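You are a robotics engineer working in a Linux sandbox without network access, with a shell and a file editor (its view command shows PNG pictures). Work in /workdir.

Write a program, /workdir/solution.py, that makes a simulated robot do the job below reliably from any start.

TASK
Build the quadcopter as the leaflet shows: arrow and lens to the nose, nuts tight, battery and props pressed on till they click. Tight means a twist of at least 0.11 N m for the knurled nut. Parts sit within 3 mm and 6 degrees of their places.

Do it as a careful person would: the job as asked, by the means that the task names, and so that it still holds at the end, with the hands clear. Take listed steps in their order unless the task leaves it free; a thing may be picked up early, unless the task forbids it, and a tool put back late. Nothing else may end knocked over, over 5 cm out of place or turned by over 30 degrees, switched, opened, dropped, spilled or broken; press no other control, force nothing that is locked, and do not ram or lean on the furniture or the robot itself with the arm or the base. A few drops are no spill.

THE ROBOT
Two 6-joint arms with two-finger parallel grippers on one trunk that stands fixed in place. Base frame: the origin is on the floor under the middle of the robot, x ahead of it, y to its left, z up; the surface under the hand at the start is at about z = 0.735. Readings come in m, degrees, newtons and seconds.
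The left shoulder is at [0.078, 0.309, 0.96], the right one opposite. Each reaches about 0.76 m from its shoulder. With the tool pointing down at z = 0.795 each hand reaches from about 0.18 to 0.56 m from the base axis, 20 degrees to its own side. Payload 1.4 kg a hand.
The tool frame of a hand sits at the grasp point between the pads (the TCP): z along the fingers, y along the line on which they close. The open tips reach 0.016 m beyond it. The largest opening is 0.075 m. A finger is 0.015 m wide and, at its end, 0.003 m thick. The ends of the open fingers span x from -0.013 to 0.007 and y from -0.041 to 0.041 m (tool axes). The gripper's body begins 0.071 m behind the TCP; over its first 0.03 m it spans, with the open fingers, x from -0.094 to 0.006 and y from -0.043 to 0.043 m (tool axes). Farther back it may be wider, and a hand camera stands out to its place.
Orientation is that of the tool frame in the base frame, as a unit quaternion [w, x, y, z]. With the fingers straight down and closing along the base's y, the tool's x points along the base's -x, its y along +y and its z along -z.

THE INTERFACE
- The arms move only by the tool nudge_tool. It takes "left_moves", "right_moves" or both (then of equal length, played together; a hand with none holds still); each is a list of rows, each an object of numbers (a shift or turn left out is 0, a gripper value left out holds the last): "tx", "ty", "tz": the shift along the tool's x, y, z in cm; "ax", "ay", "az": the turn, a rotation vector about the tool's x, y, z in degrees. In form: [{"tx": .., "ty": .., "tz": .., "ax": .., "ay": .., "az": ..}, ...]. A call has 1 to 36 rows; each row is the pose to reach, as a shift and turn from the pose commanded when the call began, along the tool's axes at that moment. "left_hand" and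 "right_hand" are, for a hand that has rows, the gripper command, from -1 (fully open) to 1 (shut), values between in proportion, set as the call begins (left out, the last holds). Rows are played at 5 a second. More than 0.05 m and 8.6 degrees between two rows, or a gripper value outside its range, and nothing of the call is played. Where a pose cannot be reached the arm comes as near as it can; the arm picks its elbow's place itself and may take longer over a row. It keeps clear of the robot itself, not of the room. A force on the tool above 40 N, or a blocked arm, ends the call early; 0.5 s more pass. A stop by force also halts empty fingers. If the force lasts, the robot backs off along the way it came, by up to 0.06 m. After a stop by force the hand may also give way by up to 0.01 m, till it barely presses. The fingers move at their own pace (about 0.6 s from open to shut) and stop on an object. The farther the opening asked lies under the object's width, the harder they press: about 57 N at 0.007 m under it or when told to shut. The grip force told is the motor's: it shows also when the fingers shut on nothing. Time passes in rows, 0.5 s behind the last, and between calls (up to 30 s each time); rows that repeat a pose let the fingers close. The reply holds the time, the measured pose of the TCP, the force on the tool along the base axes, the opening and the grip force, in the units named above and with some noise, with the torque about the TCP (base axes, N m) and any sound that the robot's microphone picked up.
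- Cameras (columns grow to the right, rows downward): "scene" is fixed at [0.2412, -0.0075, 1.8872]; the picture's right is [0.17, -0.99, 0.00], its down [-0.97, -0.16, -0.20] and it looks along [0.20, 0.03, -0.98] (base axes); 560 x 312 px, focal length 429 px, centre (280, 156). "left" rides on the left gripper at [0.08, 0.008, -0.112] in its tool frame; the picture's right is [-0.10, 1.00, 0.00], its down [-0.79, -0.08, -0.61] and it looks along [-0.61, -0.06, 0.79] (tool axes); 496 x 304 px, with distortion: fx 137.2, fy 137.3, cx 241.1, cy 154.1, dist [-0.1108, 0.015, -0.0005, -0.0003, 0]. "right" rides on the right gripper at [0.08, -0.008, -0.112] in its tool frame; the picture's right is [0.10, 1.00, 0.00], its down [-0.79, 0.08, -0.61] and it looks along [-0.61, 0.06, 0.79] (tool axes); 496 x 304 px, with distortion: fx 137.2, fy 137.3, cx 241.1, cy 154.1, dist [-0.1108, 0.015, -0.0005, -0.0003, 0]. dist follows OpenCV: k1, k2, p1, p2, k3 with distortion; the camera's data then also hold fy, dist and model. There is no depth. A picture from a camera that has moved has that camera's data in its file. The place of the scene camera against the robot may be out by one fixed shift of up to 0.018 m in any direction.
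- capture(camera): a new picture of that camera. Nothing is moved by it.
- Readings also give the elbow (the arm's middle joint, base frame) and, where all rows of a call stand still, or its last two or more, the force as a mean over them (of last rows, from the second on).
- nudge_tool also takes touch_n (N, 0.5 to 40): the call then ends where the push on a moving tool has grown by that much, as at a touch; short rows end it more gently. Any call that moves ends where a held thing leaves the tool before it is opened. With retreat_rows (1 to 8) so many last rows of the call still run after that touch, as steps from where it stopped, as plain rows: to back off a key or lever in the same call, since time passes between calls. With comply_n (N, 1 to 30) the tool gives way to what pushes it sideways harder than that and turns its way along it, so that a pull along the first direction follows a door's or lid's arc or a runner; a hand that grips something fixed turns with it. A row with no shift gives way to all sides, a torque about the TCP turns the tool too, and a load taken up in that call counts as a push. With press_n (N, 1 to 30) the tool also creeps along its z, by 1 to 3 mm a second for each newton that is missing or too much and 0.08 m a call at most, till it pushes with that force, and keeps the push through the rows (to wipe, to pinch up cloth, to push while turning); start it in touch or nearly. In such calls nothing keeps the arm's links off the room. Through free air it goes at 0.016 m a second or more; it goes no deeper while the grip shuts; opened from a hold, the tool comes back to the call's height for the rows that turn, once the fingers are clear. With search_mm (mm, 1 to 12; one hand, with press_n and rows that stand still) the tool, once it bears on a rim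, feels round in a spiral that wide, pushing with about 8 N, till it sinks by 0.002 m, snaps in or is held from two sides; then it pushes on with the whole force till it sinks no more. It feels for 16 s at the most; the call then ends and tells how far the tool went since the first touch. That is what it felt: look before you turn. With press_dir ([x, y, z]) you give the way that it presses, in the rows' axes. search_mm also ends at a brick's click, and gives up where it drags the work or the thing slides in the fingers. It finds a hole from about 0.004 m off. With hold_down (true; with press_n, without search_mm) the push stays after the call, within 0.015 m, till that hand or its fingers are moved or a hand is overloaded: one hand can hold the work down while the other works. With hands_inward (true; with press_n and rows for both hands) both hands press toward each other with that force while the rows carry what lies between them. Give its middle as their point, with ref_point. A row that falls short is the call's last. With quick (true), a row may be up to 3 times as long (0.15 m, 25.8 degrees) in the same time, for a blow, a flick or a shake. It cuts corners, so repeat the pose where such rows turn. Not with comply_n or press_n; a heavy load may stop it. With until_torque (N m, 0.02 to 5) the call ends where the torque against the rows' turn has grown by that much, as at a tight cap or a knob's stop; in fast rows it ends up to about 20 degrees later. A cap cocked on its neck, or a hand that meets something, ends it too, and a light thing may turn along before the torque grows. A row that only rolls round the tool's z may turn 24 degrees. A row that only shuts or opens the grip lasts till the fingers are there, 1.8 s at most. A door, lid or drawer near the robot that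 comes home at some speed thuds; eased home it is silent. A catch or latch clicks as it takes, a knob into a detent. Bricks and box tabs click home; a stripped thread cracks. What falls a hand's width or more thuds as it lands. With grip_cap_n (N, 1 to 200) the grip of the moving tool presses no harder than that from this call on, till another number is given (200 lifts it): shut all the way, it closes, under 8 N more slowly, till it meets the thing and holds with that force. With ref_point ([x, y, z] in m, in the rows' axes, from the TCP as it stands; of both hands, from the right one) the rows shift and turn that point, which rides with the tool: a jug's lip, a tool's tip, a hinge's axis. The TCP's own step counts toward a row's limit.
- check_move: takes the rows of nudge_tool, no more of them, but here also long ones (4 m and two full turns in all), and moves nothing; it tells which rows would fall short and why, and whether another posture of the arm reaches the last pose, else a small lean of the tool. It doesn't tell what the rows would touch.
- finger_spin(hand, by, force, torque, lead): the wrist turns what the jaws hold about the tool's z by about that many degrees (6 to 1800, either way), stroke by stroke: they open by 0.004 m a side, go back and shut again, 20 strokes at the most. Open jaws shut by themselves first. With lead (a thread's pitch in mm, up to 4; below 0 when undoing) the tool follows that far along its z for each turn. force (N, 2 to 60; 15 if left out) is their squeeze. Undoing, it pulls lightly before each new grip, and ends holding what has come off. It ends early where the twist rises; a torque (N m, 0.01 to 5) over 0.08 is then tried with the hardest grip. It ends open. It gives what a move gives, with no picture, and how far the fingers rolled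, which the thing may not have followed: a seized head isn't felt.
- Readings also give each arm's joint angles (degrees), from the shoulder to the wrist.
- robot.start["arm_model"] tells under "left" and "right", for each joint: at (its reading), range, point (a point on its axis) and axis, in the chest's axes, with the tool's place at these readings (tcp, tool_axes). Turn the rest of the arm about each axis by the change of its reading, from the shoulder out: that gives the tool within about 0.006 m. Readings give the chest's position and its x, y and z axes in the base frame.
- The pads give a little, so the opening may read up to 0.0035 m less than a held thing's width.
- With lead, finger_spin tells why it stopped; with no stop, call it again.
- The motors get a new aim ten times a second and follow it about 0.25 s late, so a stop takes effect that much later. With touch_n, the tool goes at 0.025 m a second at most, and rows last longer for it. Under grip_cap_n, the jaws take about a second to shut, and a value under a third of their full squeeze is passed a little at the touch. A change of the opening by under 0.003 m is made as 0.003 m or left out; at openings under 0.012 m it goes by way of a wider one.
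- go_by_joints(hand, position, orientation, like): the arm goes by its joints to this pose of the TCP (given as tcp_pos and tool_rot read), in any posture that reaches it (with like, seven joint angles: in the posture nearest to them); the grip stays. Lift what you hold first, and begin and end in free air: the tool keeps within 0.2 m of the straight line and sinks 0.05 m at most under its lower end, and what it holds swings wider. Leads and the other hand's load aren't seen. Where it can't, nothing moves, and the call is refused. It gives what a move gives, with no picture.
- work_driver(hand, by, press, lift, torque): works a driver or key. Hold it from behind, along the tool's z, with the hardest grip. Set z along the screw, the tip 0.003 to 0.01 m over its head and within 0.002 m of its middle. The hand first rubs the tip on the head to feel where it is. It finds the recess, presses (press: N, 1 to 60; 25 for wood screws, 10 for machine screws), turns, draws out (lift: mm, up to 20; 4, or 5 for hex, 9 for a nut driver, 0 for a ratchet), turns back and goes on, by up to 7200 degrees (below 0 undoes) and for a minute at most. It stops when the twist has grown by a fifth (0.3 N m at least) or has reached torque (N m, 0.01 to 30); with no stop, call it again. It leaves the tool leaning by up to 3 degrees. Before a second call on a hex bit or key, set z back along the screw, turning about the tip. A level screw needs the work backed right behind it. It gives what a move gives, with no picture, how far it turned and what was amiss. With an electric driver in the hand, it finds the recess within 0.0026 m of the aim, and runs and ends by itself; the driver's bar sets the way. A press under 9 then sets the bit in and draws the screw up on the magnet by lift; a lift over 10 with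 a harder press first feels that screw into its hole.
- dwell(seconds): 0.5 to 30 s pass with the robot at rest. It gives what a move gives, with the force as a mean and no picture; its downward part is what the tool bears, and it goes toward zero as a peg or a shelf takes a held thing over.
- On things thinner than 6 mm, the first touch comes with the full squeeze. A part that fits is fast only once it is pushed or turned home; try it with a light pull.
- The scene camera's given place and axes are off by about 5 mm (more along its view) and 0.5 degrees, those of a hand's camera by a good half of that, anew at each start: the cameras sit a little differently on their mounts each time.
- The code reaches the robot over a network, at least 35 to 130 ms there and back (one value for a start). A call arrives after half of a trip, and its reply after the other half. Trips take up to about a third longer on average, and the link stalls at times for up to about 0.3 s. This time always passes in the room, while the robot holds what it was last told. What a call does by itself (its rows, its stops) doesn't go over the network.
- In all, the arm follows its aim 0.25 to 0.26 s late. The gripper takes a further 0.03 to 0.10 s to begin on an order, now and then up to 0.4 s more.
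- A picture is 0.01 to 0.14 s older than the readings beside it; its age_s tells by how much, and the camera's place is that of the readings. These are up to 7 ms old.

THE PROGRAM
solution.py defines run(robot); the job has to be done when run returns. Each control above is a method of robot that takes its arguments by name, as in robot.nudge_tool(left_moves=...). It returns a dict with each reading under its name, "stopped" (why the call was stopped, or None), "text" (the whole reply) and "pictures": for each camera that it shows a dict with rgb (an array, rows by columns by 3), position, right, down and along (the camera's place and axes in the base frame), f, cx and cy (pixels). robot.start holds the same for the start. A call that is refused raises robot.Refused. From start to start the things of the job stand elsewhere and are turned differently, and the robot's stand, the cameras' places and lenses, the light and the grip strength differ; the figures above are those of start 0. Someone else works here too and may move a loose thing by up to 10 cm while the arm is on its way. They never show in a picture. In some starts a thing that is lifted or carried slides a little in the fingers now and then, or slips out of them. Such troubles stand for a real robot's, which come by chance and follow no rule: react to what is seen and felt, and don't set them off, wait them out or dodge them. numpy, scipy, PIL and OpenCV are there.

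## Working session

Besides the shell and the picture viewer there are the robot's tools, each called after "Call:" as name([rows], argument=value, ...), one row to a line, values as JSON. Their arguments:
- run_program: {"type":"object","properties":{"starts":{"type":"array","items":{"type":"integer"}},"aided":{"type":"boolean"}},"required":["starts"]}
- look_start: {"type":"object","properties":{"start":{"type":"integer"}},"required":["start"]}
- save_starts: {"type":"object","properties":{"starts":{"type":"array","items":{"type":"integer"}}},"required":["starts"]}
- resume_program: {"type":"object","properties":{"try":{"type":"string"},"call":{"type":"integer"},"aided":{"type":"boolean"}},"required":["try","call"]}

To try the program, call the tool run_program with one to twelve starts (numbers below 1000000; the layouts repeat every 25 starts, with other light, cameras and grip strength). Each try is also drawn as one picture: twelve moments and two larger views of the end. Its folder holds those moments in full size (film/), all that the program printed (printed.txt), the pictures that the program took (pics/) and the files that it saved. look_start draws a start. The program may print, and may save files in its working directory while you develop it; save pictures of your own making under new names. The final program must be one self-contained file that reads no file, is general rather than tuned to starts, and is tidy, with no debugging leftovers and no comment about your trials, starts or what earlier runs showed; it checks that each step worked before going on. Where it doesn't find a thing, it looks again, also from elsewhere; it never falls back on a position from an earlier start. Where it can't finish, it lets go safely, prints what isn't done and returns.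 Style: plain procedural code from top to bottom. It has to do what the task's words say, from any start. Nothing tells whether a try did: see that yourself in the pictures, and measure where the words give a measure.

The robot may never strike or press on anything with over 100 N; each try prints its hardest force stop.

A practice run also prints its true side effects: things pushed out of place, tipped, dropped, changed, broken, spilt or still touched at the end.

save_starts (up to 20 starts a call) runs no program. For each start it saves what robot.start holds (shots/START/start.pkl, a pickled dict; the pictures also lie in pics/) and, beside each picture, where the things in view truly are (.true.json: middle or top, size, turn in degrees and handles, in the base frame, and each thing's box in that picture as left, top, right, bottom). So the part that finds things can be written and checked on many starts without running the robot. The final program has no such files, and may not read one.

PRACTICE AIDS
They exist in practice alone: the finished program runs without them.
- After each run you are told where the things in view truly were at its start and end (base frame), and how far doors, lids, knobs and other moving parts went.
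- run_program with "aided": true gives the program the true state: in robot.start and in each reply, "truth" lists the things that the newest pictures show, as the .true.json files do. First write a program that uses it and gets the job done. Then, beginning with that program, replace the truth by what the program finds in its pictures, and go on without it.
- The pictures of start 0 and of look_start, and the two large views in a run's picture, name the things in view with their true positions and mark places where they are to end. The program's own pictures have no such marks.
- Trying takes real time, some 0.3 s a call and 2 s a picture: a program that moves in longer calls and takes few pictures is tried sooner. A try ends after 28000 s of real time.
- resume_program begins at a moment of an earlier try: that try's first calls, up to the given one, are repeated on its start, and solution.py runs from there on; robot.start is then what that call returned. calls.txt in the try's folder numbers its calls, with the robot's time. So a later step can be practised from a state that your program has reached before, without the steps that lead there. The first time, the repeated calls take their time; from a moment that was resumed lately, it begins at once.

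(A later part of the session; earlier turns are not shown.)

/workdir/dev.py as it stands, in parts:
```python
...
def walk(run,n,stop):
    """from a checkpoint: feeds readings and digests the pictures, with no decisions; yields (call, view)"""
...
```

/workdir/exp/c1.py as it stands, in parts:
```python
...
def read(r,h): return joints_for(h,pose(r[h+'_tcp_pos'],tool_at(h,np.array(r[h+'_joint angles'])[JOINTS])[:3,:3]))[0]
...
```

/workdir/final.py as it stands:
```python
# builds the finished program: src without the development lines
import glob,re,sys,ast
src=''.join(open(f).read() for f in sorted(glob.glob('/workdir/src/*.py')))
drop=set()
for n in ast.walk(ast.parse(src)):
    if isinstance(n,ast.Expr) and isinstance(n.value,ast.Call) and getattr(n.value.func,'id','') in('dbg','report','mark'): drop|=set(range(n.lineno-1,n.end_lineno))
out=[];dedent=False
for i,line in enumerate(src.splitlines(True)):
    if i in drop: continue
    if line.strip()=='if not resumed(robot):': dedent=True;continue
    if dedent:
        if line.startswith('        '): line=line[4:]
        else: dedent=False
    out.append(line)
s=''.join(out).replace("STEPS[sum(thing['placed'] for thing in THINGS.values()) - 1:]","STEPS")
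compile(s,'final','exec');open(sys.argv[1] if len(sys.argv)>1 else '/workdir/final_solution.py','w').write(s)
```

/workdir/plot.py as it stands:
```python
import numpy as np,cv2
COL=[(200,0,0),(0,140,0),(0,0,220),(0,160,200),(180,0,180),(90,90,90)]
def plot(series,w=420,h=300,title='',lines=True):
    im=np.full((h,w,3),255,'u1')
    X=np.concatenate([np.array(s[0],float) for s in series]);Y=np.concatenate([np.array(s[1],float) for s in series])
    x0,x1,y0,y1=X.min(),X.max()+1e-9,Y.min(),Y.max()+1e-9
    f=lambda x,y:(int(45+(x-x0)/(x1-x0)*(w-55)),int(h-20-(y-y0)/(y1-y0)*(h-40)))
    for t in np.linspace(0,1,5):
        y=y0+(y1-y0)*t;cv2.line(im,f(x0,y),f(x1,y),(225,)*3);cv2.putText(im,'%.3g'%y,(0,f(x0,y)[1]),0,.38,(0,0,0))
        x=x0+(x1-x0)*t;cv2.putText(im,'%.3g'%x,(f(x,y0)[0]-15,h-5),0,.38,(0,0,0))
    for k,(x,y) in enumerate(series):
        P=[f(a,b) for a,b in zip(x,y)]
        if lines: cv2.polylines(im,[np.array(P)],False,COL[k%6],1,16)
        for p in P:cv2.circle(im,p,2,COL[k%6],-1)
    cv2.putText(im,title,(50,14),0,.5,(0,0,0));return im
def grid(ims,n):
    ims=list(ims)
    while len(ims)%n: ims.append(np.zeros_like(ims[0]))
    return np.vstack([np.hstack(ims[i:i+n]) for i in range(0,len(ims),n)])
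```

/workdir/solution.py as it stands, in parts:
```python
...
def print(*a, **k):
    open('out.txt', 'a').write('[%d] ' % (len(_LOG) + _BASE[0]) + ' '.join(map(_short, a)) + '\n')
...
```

Call:
run_program(starts=[211,165,171,203], aided=true)

```text
start 211: the program ran to its end; ended at 439 s after 146 calls; force stops 0; side effects: qd pack is still touched; picture: runs/032_start211/film.png
truly, at the start (base frame, m): motor arm middle [0.305, 0.305, 0.762], turned 90.0 degrees; motor arm middle [0.367, 0.305, 0.762], turned 90.0 degrees; motor arm middle [0.457, 0.282, 0.762], turned -130.0 degrees; motor arm middle [0.548, 0.393, 0.762], turned -20.0 degrees; arm clamp plate middle [0.335, 0.18, 0.757], turned -90.0 degrees; motor driver board middle [0.349, 0.059, 0.751], turned 28.0 degrees; autopilot board middle [0.515, 0.18, 0.757], turned -90.0 degrees; nose camera middle [0.538, 0.24, 0.758], turned -6.0 degrees; top deck middle [0.542, -0.23, 0.766], turned -90.0 degrees; knurled nut middle [0.354, -0.15, 0.753], turned 104.0 degrees; knurled nut middle [0.267, 0.03, 0.753], turned -158.0 degrees; knurled nut middle [0.48, 0.1, 0.753], turned -169.0 degrees; knurled nut middle [0.266, -0.105, 0.753], turned -19.0 degrees; clip-in battery middle [0.505, -0.353, 0.761], turned 31.0 degrees; orange push-on prop middle [0.3, -0.375, 0.757], turned -90.0 degrees; green push-on prop middle [0.393, -0.253, 0.754], turned -22.0 degrees
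truly, at the end (base frame, m): motor arm middle [0.305, 0.305, 0.762], turned 90.0 degrees; motor arm middle [0.367, 0.305, 0.762], turned 90.0 degrees; motor arm middle [0.457, 0.282, 0.762], turned -131.0 degrees; motor arm middle [0.548, 0.393, 0.762], turned -20.0 degrees; arm clamp plate middle [0.335, 0.18, 0.757], turned -90.0 degrees; motor driver board middle [0.349, 0.059, 0.751], turned 28.0 degrees; autopilot board middle [0.515, 0.18, 0.757], turned -90.0 degrees; nose camera middle [0.538, 0.24, 0.758], turned -6.0 degrees; top deck middle [0.542, -0.23, 0.766], turned -90.0 degrees; knurled nut middle [0.354, -0.15, 0.753], turned 104.0 degrees; knurled nut middle [0.267, 0.03, 0.753], turned -158.0 degrees; knurled nut middle [0.48, 0.1, 0.753], turned -169.0 degrees; knurled nut middle [0.266, -0.105, 0.753], turned -19.0 degrees; clip-in battery middle [0.319, -0.369, 0.978], turned 75.0 degrees; orange push-on prop middle [0.3, -0.375, 0.757], turned -90.0 degrees; green push-on prop middle [0.393, -0.253, 0.754], turned -23.0 degrees

start 165: the program ran to its end; ended at 312 s after 127 calls; force stops 0; side effects: qd pack is still touched; picture: runs/032_start165/film.png
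truly, at the start (base frame, m): motor arm middle [0.309, 0.389, 0.762], turned -85.0 degrees; motor arm middle [0.427, 0.32, 0.762], turned -85.0 degrees; motor arm middle [0.413, 0.474, 0.746], turned -175.0 degrees; motor arm middle [0.664, 0.381, 0.762], turned 172.0 degrees; arm clamp plate middle [0.385, 0.18, 0.757], turned -90.0 degrees; motor driver board middle [0.373, 0.05, 0.751], turned -66.0 degrees; autopilot board middle [0.545, 0.151, 0.754], turned 7.0 degrees; nose camera middle [0.59, 0.07, 0.758], turned -62.0 degrees; top deck middle [0.546, -0.234, 0.766], turned -170.0 degrees; knurled nut middle [0.344, -0.044, 0.753], turned -129.0 degrees; knurled nut middle [0.481, -0.079, 0.753], turned -4.0 degrees; knurled nut middle [0.527, -0.108, 0.753], turned -38.0 degrees; clip-in battery middle [0.565, -0.455, 0.761], turned 133.0 degrees; orange push-on prop middle [0.325, -0.363, 0.754], turned 95.0 degrees; green push-on prop middle [0.411, -0.349, 0.754], turned -80.0 degrees; orange push-on prop middle [0.488, -0.375, 0.757], turned -90.0 degrees
truly, at the end (base frame, m): motor arm middle [0.309, 0.389, 0.762], turned -85.0 degrees; motor arm middle [0.427, 0.32, 0.762], turned -85.0 degrees; motor arm middle [0.413, 0.474, 0.746], turned -175.0 degrees; motor arm middle [0.664, 0.381, 0.762], turned 172.0 degrees; arm clamp plate middle [0.385, 0.18, 0.757], turned -90.0 degrees; motor driver board middle [0.373, 0.05, 0.751], turned -66.0 degrees; autopilot board middle [0.545, 0.151, 0.754], turned 7.0 degrees; nose camera middle [0.59, 0.07, 0.758], turned -62.0 degrees; top deck middle [0.546, -0.234, 0.766], turned -170.0 degrees; knurled nut middle [0.344, -0.044, 0.753], turned -129.0 degrees; knurled nut middle [0.481, -0.079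, 0.753], turned -4.0 degrees; knurled nut middle [0.481, -0.202, 0.753], turned 48.0 degrees; knurled nut middle [0.527, -0.108, 0.753], turned -38.0 degrees; clip-in battery middle [0.318, -0.365, 0.976], turned 78.0 degrees; orange push-on prop middle [0.325, -0.362, 0.754], turned 95.0 degrees; green push-on prop middle [0.411, -0.349, 0.754], turned -80.0 degrees

start 171: the program ran to its end; ended at 315 s after 129 calls; force stops 0; side effects: qd pack is still touched; picture: runs/032_start171/film.png
truly, at the start (base frame, m): motor arm middle [0.43, 0.278, 0.762], turned 78.0 degrees; motor arm middle [0.517, 0.255, 0.762], turned 90.0 degrees; motor arm middle [0.579, 0.255, 0.762], turned 90.0 degrees; motor arm middle [0.752, 0.325, 0.762], turned -28.0 degrees; arm clamp plate middle [0.485, 0.13, 0.757], turned -90.0 degrees; motor driver board middle [0.43, -0.019, 0.751], turned 167.0 degrees; autopilot board middle [0.688, 0.155, 0.754], turned -2.0 degrees; nose camera middle [0.693, 0.239, 0.758], turned -69.0 degrees; top deck middle [0.65, -0.179, 0.766], turned -101.0 degrees; clip-in battery middle [0.689, -0.378, 0.761], turned 137.0 degrees; orange push-on prop middle [0.45, -0.425, 0.757], turned -90.0 degrees; green push-on prop middle [0.542, -0.425, 0.757], turned -90.0 degrees; orange push-on prop middle [0.588, -0.425, 0.757], turned -90.0 degrees; green push-on prop middle [0.527, -0.291, 0.754], turned -141.0 degrees; carbon arm middle [0.349, 0.634, 0.952], turned 3.0 degrees; drone prop middle [0.213, 0.668, 0.953], turned 8.0 degrees
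truly, at the end (base frame, m): motor arm middle [0.43, 0.278, 0.762], turned 77.0 degrees; motor arm middle [0.517, 0.255, 0.762], turned 90.0 degrees; motor arm middle [0.579, 0.255, 0.762], turned 90.0 degrees; motor arm middle [0.752, 0.325, 0.762], turned -28.0 degrees; arm clamp plate middle [0.485, 0.13, 0.757], turned -90.0 degrees; motor driver board middle [0.43, -0.019, 0.751], turned 167.0 degrees; autopilot board middle [0.688, 0.155, 0.754], turned -2.0 degrees; nose camera middle [0.693, 0.239, 0.758], turned -69.0 degrees; top deck middle [0.65, -0.179, 0.766], turned -102.0 degrees; knurled nut middle [0.527, -0.255, 0.753], turned -98.0 degrees; knurled nut middle [0.458, -0.095, 0.753], turned 77.0 degrees; knurled nut middle [0.55, 0.048, 0.753], turned 19.0 degrees; knurled nut middle [0.501, -0.187, 0.753], turned -24.0 degrees; clip-in battery middle [0.325, -0.369, 0.974], turned 73.0 degrees; orange push-on prop middle [0.45, -0.425, 0.757], turned -90.0 degrees; green push-on prop middle [0.542, -0.425, 0.757], turned -90.0 degrees

start 203: the program ran to its end; ended at 273 s after 105 calls; force stops 0; side effects: qd pack is still touched; picture: runs/032_start203/film.png
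truly, at the start (base frame, m): motor arm middle [0.373, 0.47, 0.762], turned -96.0 degrees; motor arm middle [0.458, 0.55, 0.762], turned -82.0 degrees; motor arm middle [0.529, 0.405, 0.762], turned 90.0 degrees; motor arm middle [0.622, 0.536, 0.761], turned 169.0 degrees; arm clamp plate middle [0.435, 0.28, 0.757], turned -90.0 degrees; motor driver board middle [0.485, 0.19, 0.753], turned 149.0 degrees; autopilot board middle [0.605, 0.289, 0.756], turned 118.0 degrees; nose camera middle [0.591, 0.459, 0.758], turned 74.0 degrees; top deck middle [0.593, -0.105, 0.766], turned 168.0 degrees; knurled nut middle [0.449, -0.368, 0.753], turned -106.0 degrees; knurled nut middle [0.446, 0.108, 0.753], turned -73.0 degrees; knurled nut middle [0.439, -0.093, 0.753], turned -116.0 degrees; knurled nut middle [0.56, -0.017, 0.753], turned -123.0 degrees; clip-in battery middle [0.613, -0.238, 0.761], turned 152.0 degrees; orange push-on prop middle [0.4, -0.275, 0.757], turned -90.0 degrees; green push-on prop middle [0.497, -0.297, 0.754], turned 83.0 degrees
truly, at the end (base frame, m): motor arm middle [0.373, 0.47, 0.762], turned -96.0 degrees; motor arm middle [0.458, 0.55, 0.762], turned -82.0 degrees; motor arm middle [0.529, 0.405, 0.762], turned 90.0 degrees; motor arm middle [0.622, 0.536, 0.761], turned 169.0 degrees; arm clamp plate middle [0.435, 0.28, 0.757], turned -90.0 degrees; motor driver board middle [0.485, 0.19, 0.753], turned 149.0 degrees; autopilot board middle [0.605, 0.289, 0.756], turned 118.0 degrees; nose camera middle [0.591, 0.459, 0.758], turned 74.0 degrees; top deck middle [0.593, -0.105, 0.766], turned 168.0 degrees; knurled nut middle [0.449, -0.368, 0.753], turned -106.0 degrees; knurled nut middle [0.446, 0.108, 0.753],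 turned -73.0 degrees; knurled nut middle [0.439, -0.093, 0.753], turned -116.0 degrees; knurled nut middle [0.56, -0.017, 0.753], turned -123.0 degrees; clip-in battery middle [0.323, 0.369, 0.98], turned -66.0 degrees; orange push-on prop middle [0.4, -0.275, 0.757], turned -90.0 degrees; green push-on prop middle [0.497, -0.296, 0.754], turned 83.0 degrees
```

```bash
cd /workdir && ls runs | tail -30 && for d in runs/032_start*; do echo == $d; ls $d; grep -hE "WOULD FASTEN|TRUTH held|label" $d/*.txt | head -20; done
```

```text
029_start169
029_start171
029_start173
029_start174
029_start179
029_start182
029_start184
029_start192
029_start220
030_start198
030_start200
030_start201
030_start202
030_start203
030_start205
030_start206
030_start208
030_start209
030_start210
030_start211
030_start216
031_start165
031_start169
031_start171
031_start203
031_start211
032_start165
032_start171
032_start203
032_start211
== runs/032_start165
calls.txt
ck125.pkl
ck43.pkl
film
film.png
log.pkl
out.txt
pics
printed.txt
solution.py
[51]   label 0.05 0.92 0.19
[51]   label 90 0.53 0.01
[71]   label 0.60 0.48 0.03
[83]   label 0.01 0.49 -0.00
[83]   label 90 0.38 0.01
[85]   label 1.4 0.47 -0.02
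[85]   label 89 0.37 0.00
[98]   label 0.97 0.67 0.02
[101]   label 0.78 0.82 0.05
[114]   label 0.03 0.92 0.30
[114]   label 90 0.40 -0.01
[116]   label 0.01 0.78 0.56
[124] WOULD FASTEN 32
[124] TRUTH held ({'name': 'clip-in battery', 'centre': [0.371, -0.082, 0.791], 'size': [0.032, 0.072, 0.028], 'yaw': 167.0, 'tilt': 1, 'foot_top_z': [0.776, 0.806]}) believed (-155 -62 44) top (0.02 0.01 1.00)
== runs/032_start171
calls.txt
ck127.pkl
ck43.pkl
film
film.png
log.pkl
out.txt
pics
printed.txt
solution.py
[51]   label 0.06 0.80 0.17
[51]   label 90 0.43 -0.01
[71]   label 0.34 0.77 0.03
[83]   label 90 0.40 -0.02
[85]   label 0.03 0.30 -0.00
[89]   label 90 0.42 -0.01
[101]   label 0.99 0.58 0.02
[105]   label 89 0.79 0.49
[105]   label 0.67 0.30 0.00
[117]   label 0.02 0.96 0.11
[119]   label 0.03 0.83 0.39
[126] WOULD FASTEN 31
[126] TRUTH held ({'name': 'clip-in battery', 'centre': [0.452, -0.152, 0.79], 'size': [0.032, 0.072, 0.028], 'yaw': 123.0, 'tilt': 2, 'foot_top_z': [0.775, 0.806]}) believed (-173 -81 44) top (0.02 0.01 1.00)
== runs/032_start203
calls.txt
ck103.pkl
ck43.pkl
film
film.png
log.pkl
out.txt
pics
printed.txt
solution.py
[51]   label 0.05 0.80 0.30
[51]   label 90 0.43 -0.01
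[77]   label 0.73 0.72 0.04
[90]   label 0.08 0.81 0.46
[90]   label 90 0.24 -0.00
[94]   label 0.01 0.82 0.35
[102] WOULD FASTEN 32
[102] TRUTH held ({'name': 'clip-in battery', 'centre': [0.419, 0.066, 0.791], 'size': [0.032, 0.072, 0.028], 'yaw': -114.0, 'tilt': 1, 'foot_top_z': [0.776, 0.806]}) believed (-156 -14.4 44) top (0.02 -0.01 1.00)
== runs/032_start211
calls.txt
ck144.pkl
ck43.pkl
film
film.png
log.pkl
out.txt
pics
printed.txt
solution.py
[51]   label 0.08 0.85 0.29
[51]   label 90 0.33 -0.00
[77]   label 91 0.68 0.01
[77]   label 0.59 0.37 0.01
[81]   label 0.20 0.67 0.03
[112]   label 90 0.65 -0.01
[112]   label 0.78 0.31 0.01
[114]   label 90 0.80 0.57
[114]   label 0.15 0.36 -0.00
[127]   label 0.02 0.86 0.26
[135]   label 0.06 0.79 0.59
[143] WOULD FASTEN 32
[143] TRUTH held ({'name': 'clip-in battery', 'centre': [0.308, -0.018, 0.794], 'size': [0.032, 0.072, 0.028], 'yaw': 148.0, 'tilt': 0, 'foot_top_z': [0.779, 0.808]}) believed (-167 2.1 46) top (0.00 0.01 1.00)
```

```bash
cd /workdir; diff -r src src_030 | head -300
```

```text
## 03:10 first full batches from start 100 on (peak RSS ~400 MB a process)

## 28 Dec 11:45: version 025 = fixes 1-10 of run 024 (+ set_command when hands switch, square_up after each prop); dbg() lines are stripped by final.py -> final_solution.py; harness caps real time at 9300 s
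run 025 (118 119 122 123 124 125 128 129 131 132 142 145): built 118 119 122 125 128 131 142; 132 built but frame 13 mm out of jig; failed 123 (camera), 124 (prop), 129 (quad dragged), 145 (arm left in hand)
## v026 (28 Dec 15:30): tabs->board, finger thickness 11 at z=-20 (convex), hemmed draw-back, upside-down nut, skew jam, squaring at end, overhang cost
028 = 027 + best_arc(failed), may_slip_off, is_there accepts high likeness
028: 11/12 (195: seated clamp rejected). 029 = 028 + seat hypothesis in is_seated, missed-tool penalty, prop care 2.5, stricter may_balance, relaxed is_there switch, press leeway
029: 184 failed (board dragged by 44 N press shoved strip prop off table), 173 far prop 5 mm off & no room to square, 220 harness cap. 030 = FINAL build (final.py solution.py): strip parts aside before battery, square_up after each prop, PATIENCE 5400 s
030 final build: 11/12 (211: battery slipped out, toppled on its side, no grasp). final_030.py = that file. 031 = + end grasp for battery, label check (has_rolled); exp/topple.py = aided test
diff -r src/j_find.py src_030/j_find.py
10c10
<     'battery': ('teal', 20, 180, [UPRIGHT] + SIDES),
---
>     'battery': ('teal', 20, 180, [UPRIGHT, SIDES[0]]),
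diff -r src/k_spot.py src_030/k_spot.py
127,147d126
< def label_shows(view, T):
<     """Whether the view shows the top of a battery at T to be printed (1) or bare (-1); 0 if it is hidden or glares."""
<     top = carry(T, np.insert(np.mgrid[-26:27, -6:7].T, 2, 28, -1) * MM)
<     if unit(view['T'][:3, 3] - top.mean((0, 1))) @ T[:3, 2] < 0.3:
<         return 0
<     red, green, _ = sample(view['image'], project(view, top)).T
<     paleness = np.percentile(red / (green + 0.01), 75, axis=1)
<     middle, ends = paleness[13:40].mean(), np.r_[paleness[:7], paleness[-7:]].mean()
<     dbg('  label', lean(T), middle, middle - ends)
<     return -1 if middle < 0.7 else int(middle > ends + 0.12)
< 
< 
< def has_rolled(name, view):
<     """Only its label tells a battery's long faces apart: whether it lies on another one than believed, which is noted."""
<     poses = [THINGS[name]['T'] @ pose(0.014 * UP, turn(0, roll)) @ pose(-0.014 * UP) for roll in (0, 180, 90, -90)]
<     best = np.argmax([label_shows(view, T) for T in poses])
<     if best:
<         note_lying(name, rested('battery', poses[best], heights([name])))
<     return best > 0
< 
< 
diff -r src/l_plan.py src_030/l_plan.py
40,41c40
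<     'battery': [(placed((x, 0, 20)), 32, (30, -8, 7), (x / 25) ** 2) for x in (-27, -18, -9, 0, 9, 18, 27)]
<     + [(placed((0, 0, 14), 90), 72, (8, -7, 7), 12)],
---
>     'battery': [(placed((x, 0, 20)), 32, (30, -8, 7), (x / 25) ** 2) for x in (-27, -18, -9, 0, 9, 18, 27)],
185c184
<     return np.minimum(width / np.cos(a) + 0.03 * np.tan(a), np.maximum(width, OPEN - 0.005))
---
>     return np.minimum(width / np.cos(a) + 0.03 * np.tan(a), OPEN - 0.005)
diff -r src/m_skill.py src_030/m_skill.py
68c68
<     return thing['known'] and not (kind == 'battery' and has_rolled(name, view))
---
>     return thing['known']
109c109
<     if room < min(opening, OPEN) - 0.0015:
---
>     if room < opening - 0.0015:
```

```bash
cd /workdir && python3 final.py solution.py && wc solution.py && grep -nE "dbg|mark\(|resumed|truth|open\(|pickle|np\.load|imwrite|save" solution.py | head; awk 'length>126' solution.py | wc -l; python3 -m pyflakes solution.py 2>&1 | head; python3 - <<'E'
import ast,builtins,sys
src=open('/workdir/solution.py').read()
t=ast.parse(src)
defs=set(dir(builtins))
for n in ast.walk(t):
    if isinstance(n,(ast.FunctionDef,ast.ClassDef)): defs.add(n.name)
    elif isinstance(n,ast.Name) and isinstance(n.ctx,ast.Store): defs.add(n.id)
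    elif isinstance(n,ast.arg): defs.add(n.arg)
    elif isinstance(n,(ast.Import,ast.ImportFrom)):
        for a in n.names: defs.add((a.asname or a.name).split('.')[0])
    elif isinstance(n,ast.ExceptHandler) and n.name: defs.add(n.name)
used={n.id for n in ast.walk(t) if isinstance(n,ast.Name) and isinstance(n.ctx,ast.Load)}
print('undefined',used-defs)
top={n.name for n in t.body if isinstance(n,ast.FunctionDef)}
print('unused funcs',top-used)
E
diff final_030.py solution.py; sed -n 1,60p solution.py
```

```text
  2558  16693 123869 solution.py
0
python3.13: No module named pyflakes
undefined set()
unused funcs {'run'}
1155c1155
<     'battery': ('teal', 20, 180, [UPRIGHT, SIDES[0]]),
---
>     'battery': ('teal', 20, 180, [UPRIGHT] + SIDES),
1450a1451,1470
> def label_shows(view, T):
>     """Whether the view shows the top of a battery at T to be printed (1) or bare (-1); 0 if it is hidden or glares."""
>     top = carry(T, np.insert(np.mgrid[-26:27, -6:7].T, 2, 28, -1) * MM)
>     if unit(view['T'][:3, 3] - top.mean((0, 1))) @ T[:3, 2] < 0.3:
>         return 0
>     red, green, _ = sample(view['image'], project(view, top)).T
>     paleness = np.percentile(red / (green + 0.01), 75, axis=1)
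>     middle, ends = paleness[13:40].mean(), np.r_[paleness[:7], paleness[-7:]].mean()
>     return -1 if middle < 0.7 else int(middle > ends + 0.12)
> 
> 
> def has_rolled(name, view):
>     """Only its label tells a battery's long faces apart: whether it lies on another one than believed, which is noted."""
>     poses = [THINGS[name]['T'] @ pose(0.014 * UP, turn(0, roll)) @ pose(-0.014 * UP) for roll in (0, 180, 90, -90)]
>     best = np.argmax([label_shows(view, T) for T in poses])
>     if best:
>         note_lying(name, rested('battery', poses[best], heights([name])))
>     return best > 0
> 
> 
1535c1555,1556
<     'battery': [(placed((x, 0, 20)), 32, (30, -8, 7), (x / 25) ** 2) for x in (-27, -18, -9, 0, 9, 18, 27)],
---
>     'battery': [(placed((x, 0, 20)), 32, (30, -8, 7), (x / 25) ** 2) for x in (-27, -18, -9, 0, 9, 18, 27)]
>     + [(placed((0, 0, 14), 90), 72, (8, -7, 7), 12)],
1679c1700
<     return np.minimum(width / np.cos(a) + 0.03 * np.tan(a), OPEN - 0.005)
---
>     return np.minimum(width / np.cos(a) + 0.03 * np.tan(a), np.maximum(width, OPEN - 0.005))
1854c1875
<     return thing['known']
---
>     return thing['known'] and not (kind == 'battery' and has_rolled(name, view))
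1893c1914
<     if room < opening - 0.0015:
---
>     if room < min(opening, OPEN) - 0.0015:
"""Builds the quadcopter kit with two arms.

The parts are found by fitting their shapes to the pictures, taken with planned grasps (and set down between where
one grasp cannot do), fitted in the leaflet's order, and checked by sight, by the nuts' twist and by the clicks.
"""
import copy

import cv2
import numpy as np
from scipy import fft
from scipy.optimize import linprog
from scipy.spatial.transform import Rotation

# ---------------------------------------------------------------- poses

MM = 0.001
UP = np.array([0.0, 0.0, 1.0])


def unit(v):
    v = np.asarray(v, float)
    return v / (np.linalg.norm(v, axis=-1, keepdims=True) + 1e-12)


def turn(axis, degrees):
    """Rotation matrices about a coordinate axis (0, 1 or 2)."""
    a = np.radians(np.asarray(degrees, float))
    R = np.zeros(a.shape + (3, 3))
    i, j = (axis + 1) % 3, (axis + 2) % 3
    R[..., axis, axis] = 1
    R[..., i, i] = R[..., j, j] = np.cos(a)
    R[..., j, i] = np.sin(a)
    R[..., i, j] = -np.sin(a)
    return R


def pose(p=(0, 0, 0), R=np.eye(3)):
    p, R = np.asarray(p, float), np.asarray(R, float)
    T = np.zeros(np.broadcast_shapes(p.shape[:-1], R.shape[:-2]) + (4, 4))
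    T[..., :3, :3], T[..., :3, 3], T[..., 3, 3] = R, p, 1
    return T


def inverse(T):
    R = np.swapaxes(T[..., :3, :3], -1, -2)
    return pose(-(R @ T[..., :3, 3:])[..., 0], R)


def carry(T, points):
    """Points (n, 3) moved by one pose or by a stack of poses."""
    return points @ np.swapaxes(T[..., :3, :3], -1, -2) + T[..., None, :3, 3]


def shifted(T, step):
    return pose(T[..., :3, 3] + step, T[..., :3, :3])


def nudged(T, twist):
    """T shifted and turned about its own origin, both in the outer axes."""
    return pose(T[:3, 3] + twist[:3], Rotation.from_rotvec(twist[3:]).as_matrix() @ T[:3, :3])
```

```bash
cd /workdir && sed -n 30,125p src/m_skill.py; cat src/o_job.py; ls runs | sed 's/.*start//' | sort -n | uniq | tr '\n' ' '
```

```text
def joint_steps(hand, now, goal):
    """The turns of shoulder and wrist that bring a pose riding with the tool to the goal's place and heading.

    Also gives how many mm each of these turns makes up for.
    """
    J, rows, joints, step = slopes_at(hand, now[:3, 3]), [0, 1, 2, 5], [1, 3, 4, 5], np.zeros(6)
    step[joints] = np.linalg.solve(J[np.ix_(rows, joints)], twist_between(now, goal)[rows])
    return step, abs(step) * np.r_[0, 0, 0, np.linalg.norm(J[:2, 3:5], axis=0) / MM, 0.7]


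def widest_gap(maps, T, width):
    """By how much more than a part's width the jaws can open at a tool pose."""
    shut = min(headroom(maps, T, width + 5 * MM, 1), 0)
    return next((mm for mm in (16, 12, 9, 7) if width + mm * MM <= OPEN
                 and headroom(maps, T, width + mm * MM, 2) > shut - 0.001), 5) * MM


def is_there(name, view):
    """Whether a close view shows the part as it is believed to lie; if it clearly lies otherwise, that is noted.

    Glare can hide much of a part, so less is asked of the view each time that the part had to be found again.
    """
    thing = THINGS[name]
    kind, T = thing['kind'], thing['T']
    share = view['fits'].get(name, (0, 0, 0))[1]
    if share > 0.55 and (T[2, 3] > 0.022 or np.hypot(*T[:2, 3]) < 0.065) and lean(T) < 20:
        return True
    found = poses_at(name, carry(T, ANCHOR[kind][None])[0] * [1, 1, 0], [view], 0.012, heights([name]))
    mine = likeness(name, T, [view])[1]
    dbg('there?', view['fits'].get(name, (0,))[0], share, mine, [(s, lean(F), gap_between(F, T)) for s, F in found[:1]])
    if found and found[0][0] > max(mine + 0.06, 0.35):
        spread, least = WORLD['spread'].copy(), np.clip(0.6, share - 0.1, max(share + 0.1, 0.3))
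        note_lying(name, found[0][1])
        if take_in(view['hand'], view, [name], least)[1] >= least:
            return False
        thing['T'], WORLD['spread'] = T, spread
    thing['known'] = max(min(share, (share + mine) / 1.45), mine - 0.4) > 0.5 - 0.1 * thing.get('doubted', 0)
    thing['doubted'] = 0 if thing['known'] else thing.get('doubted', 0) + 1
    return thing['known'] and not (kind == 'battery' and has_rolled(name, view))


def is_held(name):
    """Whether the jaws are still as wide as the part; if not, it is lost."""
    thing = THINGS[name]
    if thing['hand'] and ARMS[thing['hand']]['opening'] < min(thing['width'] - 0.0045, 0.01):
        dbg(name, 'is not between the fingers')
        hand_over(name, None)
        thing['known'] = False
    return bool(thing['hand'])


def reach_down(hand, aim, height, to_ground=False):
    """Lowers open jaws from a height to a tool pose; tells whether nothing has held them up."""
    descend(hand, aim, height, -0.002 * to_ground)
    for _ in range(3):
        miss = twist_between(tool_pose(hand), aim)
        dbg('down', miss * TW, felt_force(hand), ARMS[hand]['q'])
        if np.hypot(*miss[:2]) < 0.003 and -0.0017 < miss[2] < 0.002:
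            break
        descend(hand, shifted(aim, miss[:3] * 0.5), 0.008, -0.002 * to_ground)
    return tool_pose(hand)[2, 3] < aim[2, 3] + 0.0047


def grip(hand, width):
    """Shuts the jaws gently and then hard; tells whether they have come down to that width."""
    set_jaws(hand, 0, grip_cap_n=10)
    play(hand, [ARMS[hand]['command']] * 2, grip_cap_n=200, **{hand + '_hand': 1})
    if ARMS[hand]['opening'] > width + 0.0015:
        set_jaws(hand, 0)
    return ARMS[hand]['opening'] < width + 0.0015


def open_and_rise(hand, opening, rise):
    """Opens the jaws and goes straight up.

    Fingers that wedge between other things would lift them, so they are opened anew, less far, and drawn back first.
    """
    set_jaws(hand, opening)
    room = ARMS[hand]['opening']
    if room < min(opening, OPEN) - 0.0015:
        set_jaws(hand, 0)
        set_jaws(hand, max(room - 0.0015, ARMS[hand]['opening'] + 0.003))
        dbg('the fingers are hemmed in', room / MM, opening / MM, ARMS[hand]['opening'] / MM)
        tool = tool_pose(hand)
        follow(hand, [readings_for(hand, shifted(tool, -back * tool[:3, 2] * [1, 1, 0])) for back in (0.004, 0.008, 0.011)])
        dbg('drawn back', ARMS[hand]['opening'] / MM, twist_between(tool, tool_pose(hand)) * TW)
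    follow(hand, rising(hand, ARMS[hand]['q'], rise, 8))


def take(name, move):
    """Takes a part with the planned grasp, the thin clamp plate deeper where there is room; tells whether it is held so."""
    hand, grasp, skew, width = move['hand'], move['grasp'], move['skew'], skew_width(move['width'], move['skew'])
    thing, maps = THINGS[name], terrain([name])
    aim = skewed(thing['T'] @ grasp, skew)
    gap = widest_gap(maps, aim, width)
    if not travel(hand, above(hand, aim, 0.06), **{hand + '_hand': grip_value(width + gap)}):


# ---------------------------------------------------------------- the job

# After so many seconds no new attempt at a part is begun.
PATIENCE = 5400


def is_seated(name, view):
    """Whether the view shows the part in its seat.

    A plate's upper edge can pass for its lower one, so the seat itself is tried too: it must suit the view no worse.
    """
    thing, share = THINGS[name], view['fits'].get(name, (0, 0, 0))[1]
    miss = twist_between(goal_of(name), thing['T'])
    dbg('seated?', view['fits'].get(name, (0,))[0], share, miss * TW)
    if share > 0.45 and np.linalg.norm(miss[:3]) < 0.0026 and np.linalg.norm(miss[3:]) < np.radians(5):
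        return True
    before, spread, least = thing['T'], WORLD['spread'].copy(), max(share, 0.6)
    put(name, goal_of(name), spreads(.4, .5))
    if take_in(view['hand'], view, [name], least)[1] >= least:
        dbg('the seat suits the view', twist_between(goal_of(name), thing['T']) * TW)
        return True
    thing['T'], WORLD['spread'] = before, spread
    return False


def note_fitted(name, fast=True):
    """Takes a part to be in its seat from now on."""
    thing = THINGS[name]
    carrier = carrier_of(thing['kind'], thing['seat'])
    A = thing_slopes(name) - lever(THINGS[carrier]['T'][:3, 3], thing['T'][:3, 3]) @ thing_slopes(carrier)
    learn(A[:5], twist_between(thing['T'], goal_of(name))[:5], spreads((.4, .4, .3), .5)[:5])
    thing.update(placed=True, fast=fast)


def send_home(name, clicks):
    """Lowers and presses a held part that has entered its seat; tells whether it is to be let go there.

    A nut that passes the start of the thread is upside down.
    """
    thing, kind = THINGS[name], THINGS[name]['kind']
    slide_down(name, 0 if kind in CLIPPED or kind == 'nut' else 4)
    if not is_held(name) or WORLD['clicks'] > clicks and kind in CLIPPED:
        return True
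    if not is_in_line(name):
        return False
    height = height_over(name, goal_of(name))
    if kind == 'nut' and height < 0.0012:
        dbg('UPSIDE DOWN', name, height / MM)
        over = thing['T'] @ END_FOR_END
        thing['T'] = over @ pose(R=turn(2, heading(-over[2, :3]) - 90))
        return False
    if kind in CLIPPED:
        press(name, (16, 24, 31, 38, 44))
        miss = twist_between(goal_of(name), place_of(name))
        return WORLD['clicks'] > clicks or not is_held(name) or np.hypot(*miss[:2]) < 0.003 and miss[2] < 0.0035
    if kind != 'nut' and height > 0.002:
        press(name, (6,))
    return True


def fasten(name):
    """Brings a held part into its seat and makes it fast there; if that works, it is noted as fitted."""
    thing, clicks = THINGS[name], WORLD['clicks']
    kind, hand = thing['kind'], thing['hand']
    if insert(name):
        if not send_home(name, clicks):
            return
    elif thing['hand'] or gap_between(thing['T'], goal_of(name, SEATS[kind][2]))[0] > 12:
        return
    if not is_held(name):
        put(name, goal_of(name, 2), spreads((1, 1, 2), (2, 2, 6)))
    thing['hold'] = hand, inverse(place_of(name)) @ tool_pose(hand)
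    let_go(name, hand)
    jostle(0.4, 0.5)
    if kind == 'nut':
        tight = screw_down(name)
        if thing['known']:
            note_fitted(name, tight)
    elif kind in CLIPPED:
        look(hand)
        if WORLD['clicks'] > clicks:
            note_fitted(name)
    elif is_seated(name, look(hand)) or any(is_seated(name, view) for view in look_round(thing['T'][:3, 3], hand)[-1:]):
        note_fitted(name)


def fit(name, aside=False):
    """Takes a part and fits it to a seat, or only sets it aside; tells whether that has been done."""
    thing, anew, looked_again = THINGS[name], False, False
    for _ in range(20):
        if WORLD['reading']['time_s'] > PATIENCE or not thing['known'] and not find_again(name):
            break
        move = plan(name, aside or anew and bool(thing['hand']))
        for skew in (25, -25, 38, -38):
            if move is None and not thing['hand']:
                move = plan(name, True, skew)
        if move is None:
            dbg('NOPLAN', name, thing['hand'])
            if thing['hand']:
                put_down_anywhere(name)
            elif looked_again:
                break
            else:
                thing['known'], looked_again = False, True
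            continue
        dbg('PLAN', name, move['hand'], move['seat'] is not None and move['seat'][:2, 3] / MM, move['steps'] + move['skew'] * 100, move['cost'], move['width'] / MM,
              180 - lean(place_of(name) @ move['grasp']), 180 - lean(move['to'] @ move['grasp']))
        anew, thing['seat'] = bool(move['skew']), move['seat']
        if not thing['hand'] and not take(name, move):
            continue
        if move['seat'] is None:
            set_down(name, move['to'])
            if aside and not thing['hand'] and name not in in_the_way('arm'):
                return True
        else:
            fasten(name)
            if thing['placed']:
                return True
            anew = True
            thing.setdefault('failed', []).append((move['grasp'], move['width']))
            thing.setdefault('missed', []).append(move['to'] @ move['grasp'])
    if thing['hand']:
        put_down_anywhere(name)
    return False


def put_down_anywhere(name):
    """Sets a held part down on free ground in whatever attitude lets it fall and topple least."""
    thing, maps, rng = THINGS[name], terrain(), np.random.default_rng(0)
    hand, spots = thing['hand'], free_ground(maps)
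    spots = spots[rng.integers(len(spots), size=3000)]
    tools = pose(spots, pointing(hand, spots, *rng.uniform((-20, -100, -60), (55, 100, 60), (3000, 3)).T))
    points = carry(tools @ thing['T'], SKIN[thing['kind']][::3])
    tools = shifted(tools, -points[..., 2].min(1, keepdims=True) * UP)
    fall = (-headroom(maps, tools, thing['width'] + 0.005)).clip(0)
    parts = shifted(tools, fall[:, None] * UP) @ thing['T']
    costs = fall / 0.003 + lean(parts) / 30 + reach_costs(hand, tools, 0.02) + 10 * np.linalg.norm(spots, axis=1)
    costs[(height_at(maps[8], points) != 0).any(1) | (height_at(FROM_SITE, points) < 16).any(1)] += 100
    set_down(name, parts[costs.argmin()])


def site_distance(name):
    """How many mm a part lies from where the frame and the motor arms come to be."""
    return height_at(FROM_SITE, carry(THINGS[name]['T'], SKIN[THINGS[name]['kind']])).min()


def in_the_way(kind):
    """The loose parts to be set aside before one of a kind is fitted.

    Motor arms need their site clear. The board may slide under a hard push, and shove what lies before it off the table.
    """
    loose = {name: thing for name, thing in THINGS.items() if thing['known'] and not thing['placed']}
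    if kind in CLIPPED:
        least = {name: carry(thing['T'], SKIN[thing['kind']]).min(0) for name, thing in loose.items()}
        return [name for name, (x, _, z) in least.items() if x < -0.21 and z < -0.004]
    return [name for name in loose if kind == 'arm' and site_distance(name) < 14]


STEPS = ['arm'] * 4 + ['clamp', 'driver', 'camera', 'autopilot', 'deck'] + ['nut'] * 4 + ['battery'] + [
    'green prop', 'orange prop'] * 2


def build():
    """Goes through the leaflet's steps in their order, as long as each one works."""
    for kind in STEPS[sum(thing['placed'] for thing in THINGS.values()) - 1:]:
        names = sorted((name for name, thing in THINGS.items() if thing['kind'] == kind and not thing['placed']),
                       key=site_distance)
        mark(names[0])
        for other in in_the_way(kind):
            if other != names[0]:
                fit(other, aside=True)
        fitted = next((name for name in names if fit(name)), None)
        if fitted is None:
            return
        if 'prop' in kind:
            square_up(fitted, 0.0015)
    for leeway in (0.002, 0.0025):
        mark('check')
        if not any([square_up(name, leeway) for name in THINGS if 'prop' in name]):
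            break


def run(robot):
    if not resumed(robot):
        begin_belief(robot.start)
        begin_arms(robot)
        if not find_board():
            print('Not done: the project board was not found, so nothing was built.')
            return
        find_parts(survey())
        dbg('missing', [name for name, thing in THINGS.items() if not thing['known']])
        for name, thing in THINGS.items():
            if not thing['known']:
                find_again(name)
    build()
    mark('end')
    for hand in SIDE:
        travel(hand, PARKED)
    undone = [name for name, thing in THINGS.items() if name != 'frame' and not thing.get('fast')]
    print('Not done: ' + ', '.join(undone) + '.' if undone else 'The quadcopter is built.')
0 1 2 3 4 5 6 7 8 9 10 11 12 13 21 22 28 31 47 100 101 102 103 104 105 106 107 108 109 110 111 112 113 114 115 116 117 118 119 120 121 122 123 124 125 126 127 128 129 130 131 132 133 134 135 136 137 138 139 140 141 142 143 144 145 146 147 148 149 150 151 152 153 154 155 156 157 158 159 160 163 164 165 166 167 168 169 170 171 172 173 174 175 179 182 184 192 195 198 200 201 202 203 205 206 208 209 210 211 216 220 
```

```bash
cd /workdir && ls -t | head -15; ls -t exp | head; ls -t /tmp/*.py 2>/dev/null | head; sed -n 1,80p dev.py
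```

```text
solution.py
runs
exp
__pycache__
final_030.py
src_030
final_solution.py
src_029
p1.py
st3.py
st2.py
t1.py
t7.py
t6.py
harness.py
topple.py
full.py
b1.py
n2.py
n1.py
a1.py
j2.py
j1.py
i1.py
/tmp/lab2.py
/tmp/pl.py
/tmp/lab.py
/tmp/rp.py
/tmp/q.py
/tmp/g1.py
/tmp/p.py
/tmp/e.py
/tmp/c1.py
/tmp/e4.py
import pickle,json,time,sys,os,glob
for f in sorted(glob.glob('/workdir/src/*.py')): exec(compile(open(f).read(),f,'exec'))
dbg=lambda *a: print(*a)
from plot import grid,plot
np.set_printoptions(precision=2,suppress=True,linewidth=200)
def show(fn,im): cv2.imwrite(fn,np.ascontiguousarray(im[:,:,::-1]))
def zoom(view,P,size,n=480,pts=(),g=.6):
    P=np.array(P,float);C=view['T'][:3,3];a=unit(P-C);r=unit(np.cross(a,[1e-3,0,1]));d=np.cross(a,r);s=size/n
    u,v=np.meshgrid(np.arange(n)-n/2,np.arange(n)-n/2)
    uv=project(view,P+u[...,None]*r*s+v[...,None]*d*s).astype('f4')
    im=(255*np.clip(cv2.remap(view['image'],uv[...,0],uv[...,1],cv2.INTER_CUBIC)*.7,0,1)**g).astype('u1')
    for px,col in pts:
        if not len(px): continue
        R=rays_through(view,px);R=R[R@a>.1];X=R*(np.linalg.norm(P-C)/(R@a))[:,None]
        for x,y in zip(X@r/s+n/2,X@d/s+n/2):
            if 0<x<n and 0<y<n: cv2.circle(im,(int(x*8),int(y*8)),7,col,-1,16,3)
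    return im
def outline(view,scene=None):
    sc=list((scene or view['scene']).values());s=outline_samples(view,sc,[i for i in range(len(sc)) if i!=1])
    return s['pixel'] if s else np.zeros((0,2))
def over(view,P=None,size=.12,n=480,scene=None,text=''):
    px=outline(view,scene)
    if P is not None: im=zoom(view,P,size,n,[(px,(255,0,0))])
    else:
        k=n/304;im=cv2.resize((255*np.clip(view['image']*.7,0,1)**.6).astype('u1'),None,fx=k,fy=k,interpolation=cv2.INTER_CUBIC)
        for x,y in (px+.5)*k-.5: cv2.circle(im,(int(x*8),int(y*8)),6,(255,0,0),-1,16,3)
    cv2.putText(im,str(text),(4,16),0,.5,(255,255,0),1);return im
TW=np.array([1e3]*3+[57.3]*3)
import types
def unpack(r):
    if isinstance(r,str): return r
    r=dict(r)
    if r.get('pictures'): r['pictures']={c:{**p,'rgb':cv2.imdecode(p['rgb'],1)} for c,p in r['pictures'].items()}
    return r
class Refused(Exception): pass
class End(Exception): pass
POS=[0]
def fake(run,stop=10**9):
    start,log=pickle.load(open(glob.glob(f'/workdir/runs/{run}/log.pkl')[0],'rb'))[:2];POS[0]=0
    def wrap(name):
        def call(**kw):
            if POS[0]>=min(len(log),stop): raise End('end')
            n,k,r=log[POS[0]]
            if n!=name: raise End(f'diverged at {POS[0]}: {n} logged, {name} asked')
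            POS[0]+=1
            if isinstance(r,str): raise Refused(r)
            return unpack(r)
        return call
    return types.SimpleNamespace(start=unpack(start),Refused=Refused,log=log,**{n:wrap(n) for n in('nudge_tool','capture','go_by_joints','check_move','finger_spin','dwell')})
def pics(run,calls,crop=(0,304,100,400),k=1.5,fn='v/a.png',per=4):
    log=fake(run).log;ims=[];base=base_of(run)
    for c in calls:
        while log[c-1-base][0]!='capture': c+=1
        p=list(log[c-1-base][2]['pictures'].values())[0]
        im=cv2.resize(cv2.imdecode(p['rgb'],1)[crop[0]:crop[1],crop[2]:crop[3]],None,fx=k,fy=k,interpolation=cv2.INTER_CUBIC)
        cv2.putText(im,str(c),(4,16),0,.5,(255,255,0),1);ims.append(im)
    while len(ims)%min(per,len(ims)): ims.append(ims[0]*0)
    show(fn,np.vstack([np.hstack(ims[i:i+per]) for i in range(0,len(ims),per)]))
def replay(run,stop):
    """re-run that try's own solution.py on its log up to a call; gives its globals"""
    src=open(f'/workdir/runs/{run}/solution.py').read().split('# ======== development harness')[0]
    g={'print':lambda *a,**k:None,'TW':TW};exec(src,g)
    try: g['run'](fake(run,stop))
    except End as e: print(e)
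    for k in('WORLD','ARMS','THINGS'): globals()[k].clear();globals()[k].update(g[k])
    return g
def rerun(run,stop=10**9,patch=''):
    """that try's own solution (with its harness, prints off) on its log; patch may wrap functions"""
    d=glob.glob(f'/workdir/runs/{run}')[0];os.makedirs('/tmp/dry',exist_ok=True);cwd=os.getcwd();os.chdir('/tmp/dry')
    g={};exec(open(d+'/solution.py').read(),g);g.update(print=lambda *a,**k:None,say=print,POS=POS);exec(patch,g)
    try: g['_run'](g['_proxy'](fake(run,stop)))
    except End as e: print(e)
    os.chdir(cwd)
    for k in('WORLD','ARMS','THINGS'): globals()[k].clear();globals()[k].update(g[k])
    return g
def trace(run):
    """per call: hand, all row commands (joint angles), measured q"""
    r=fake(run);cmd={};out={}
    for i,(n,k,rep) in enumerate(r.log):
        if isinstance(rep,str) or n=='capture': continue
```

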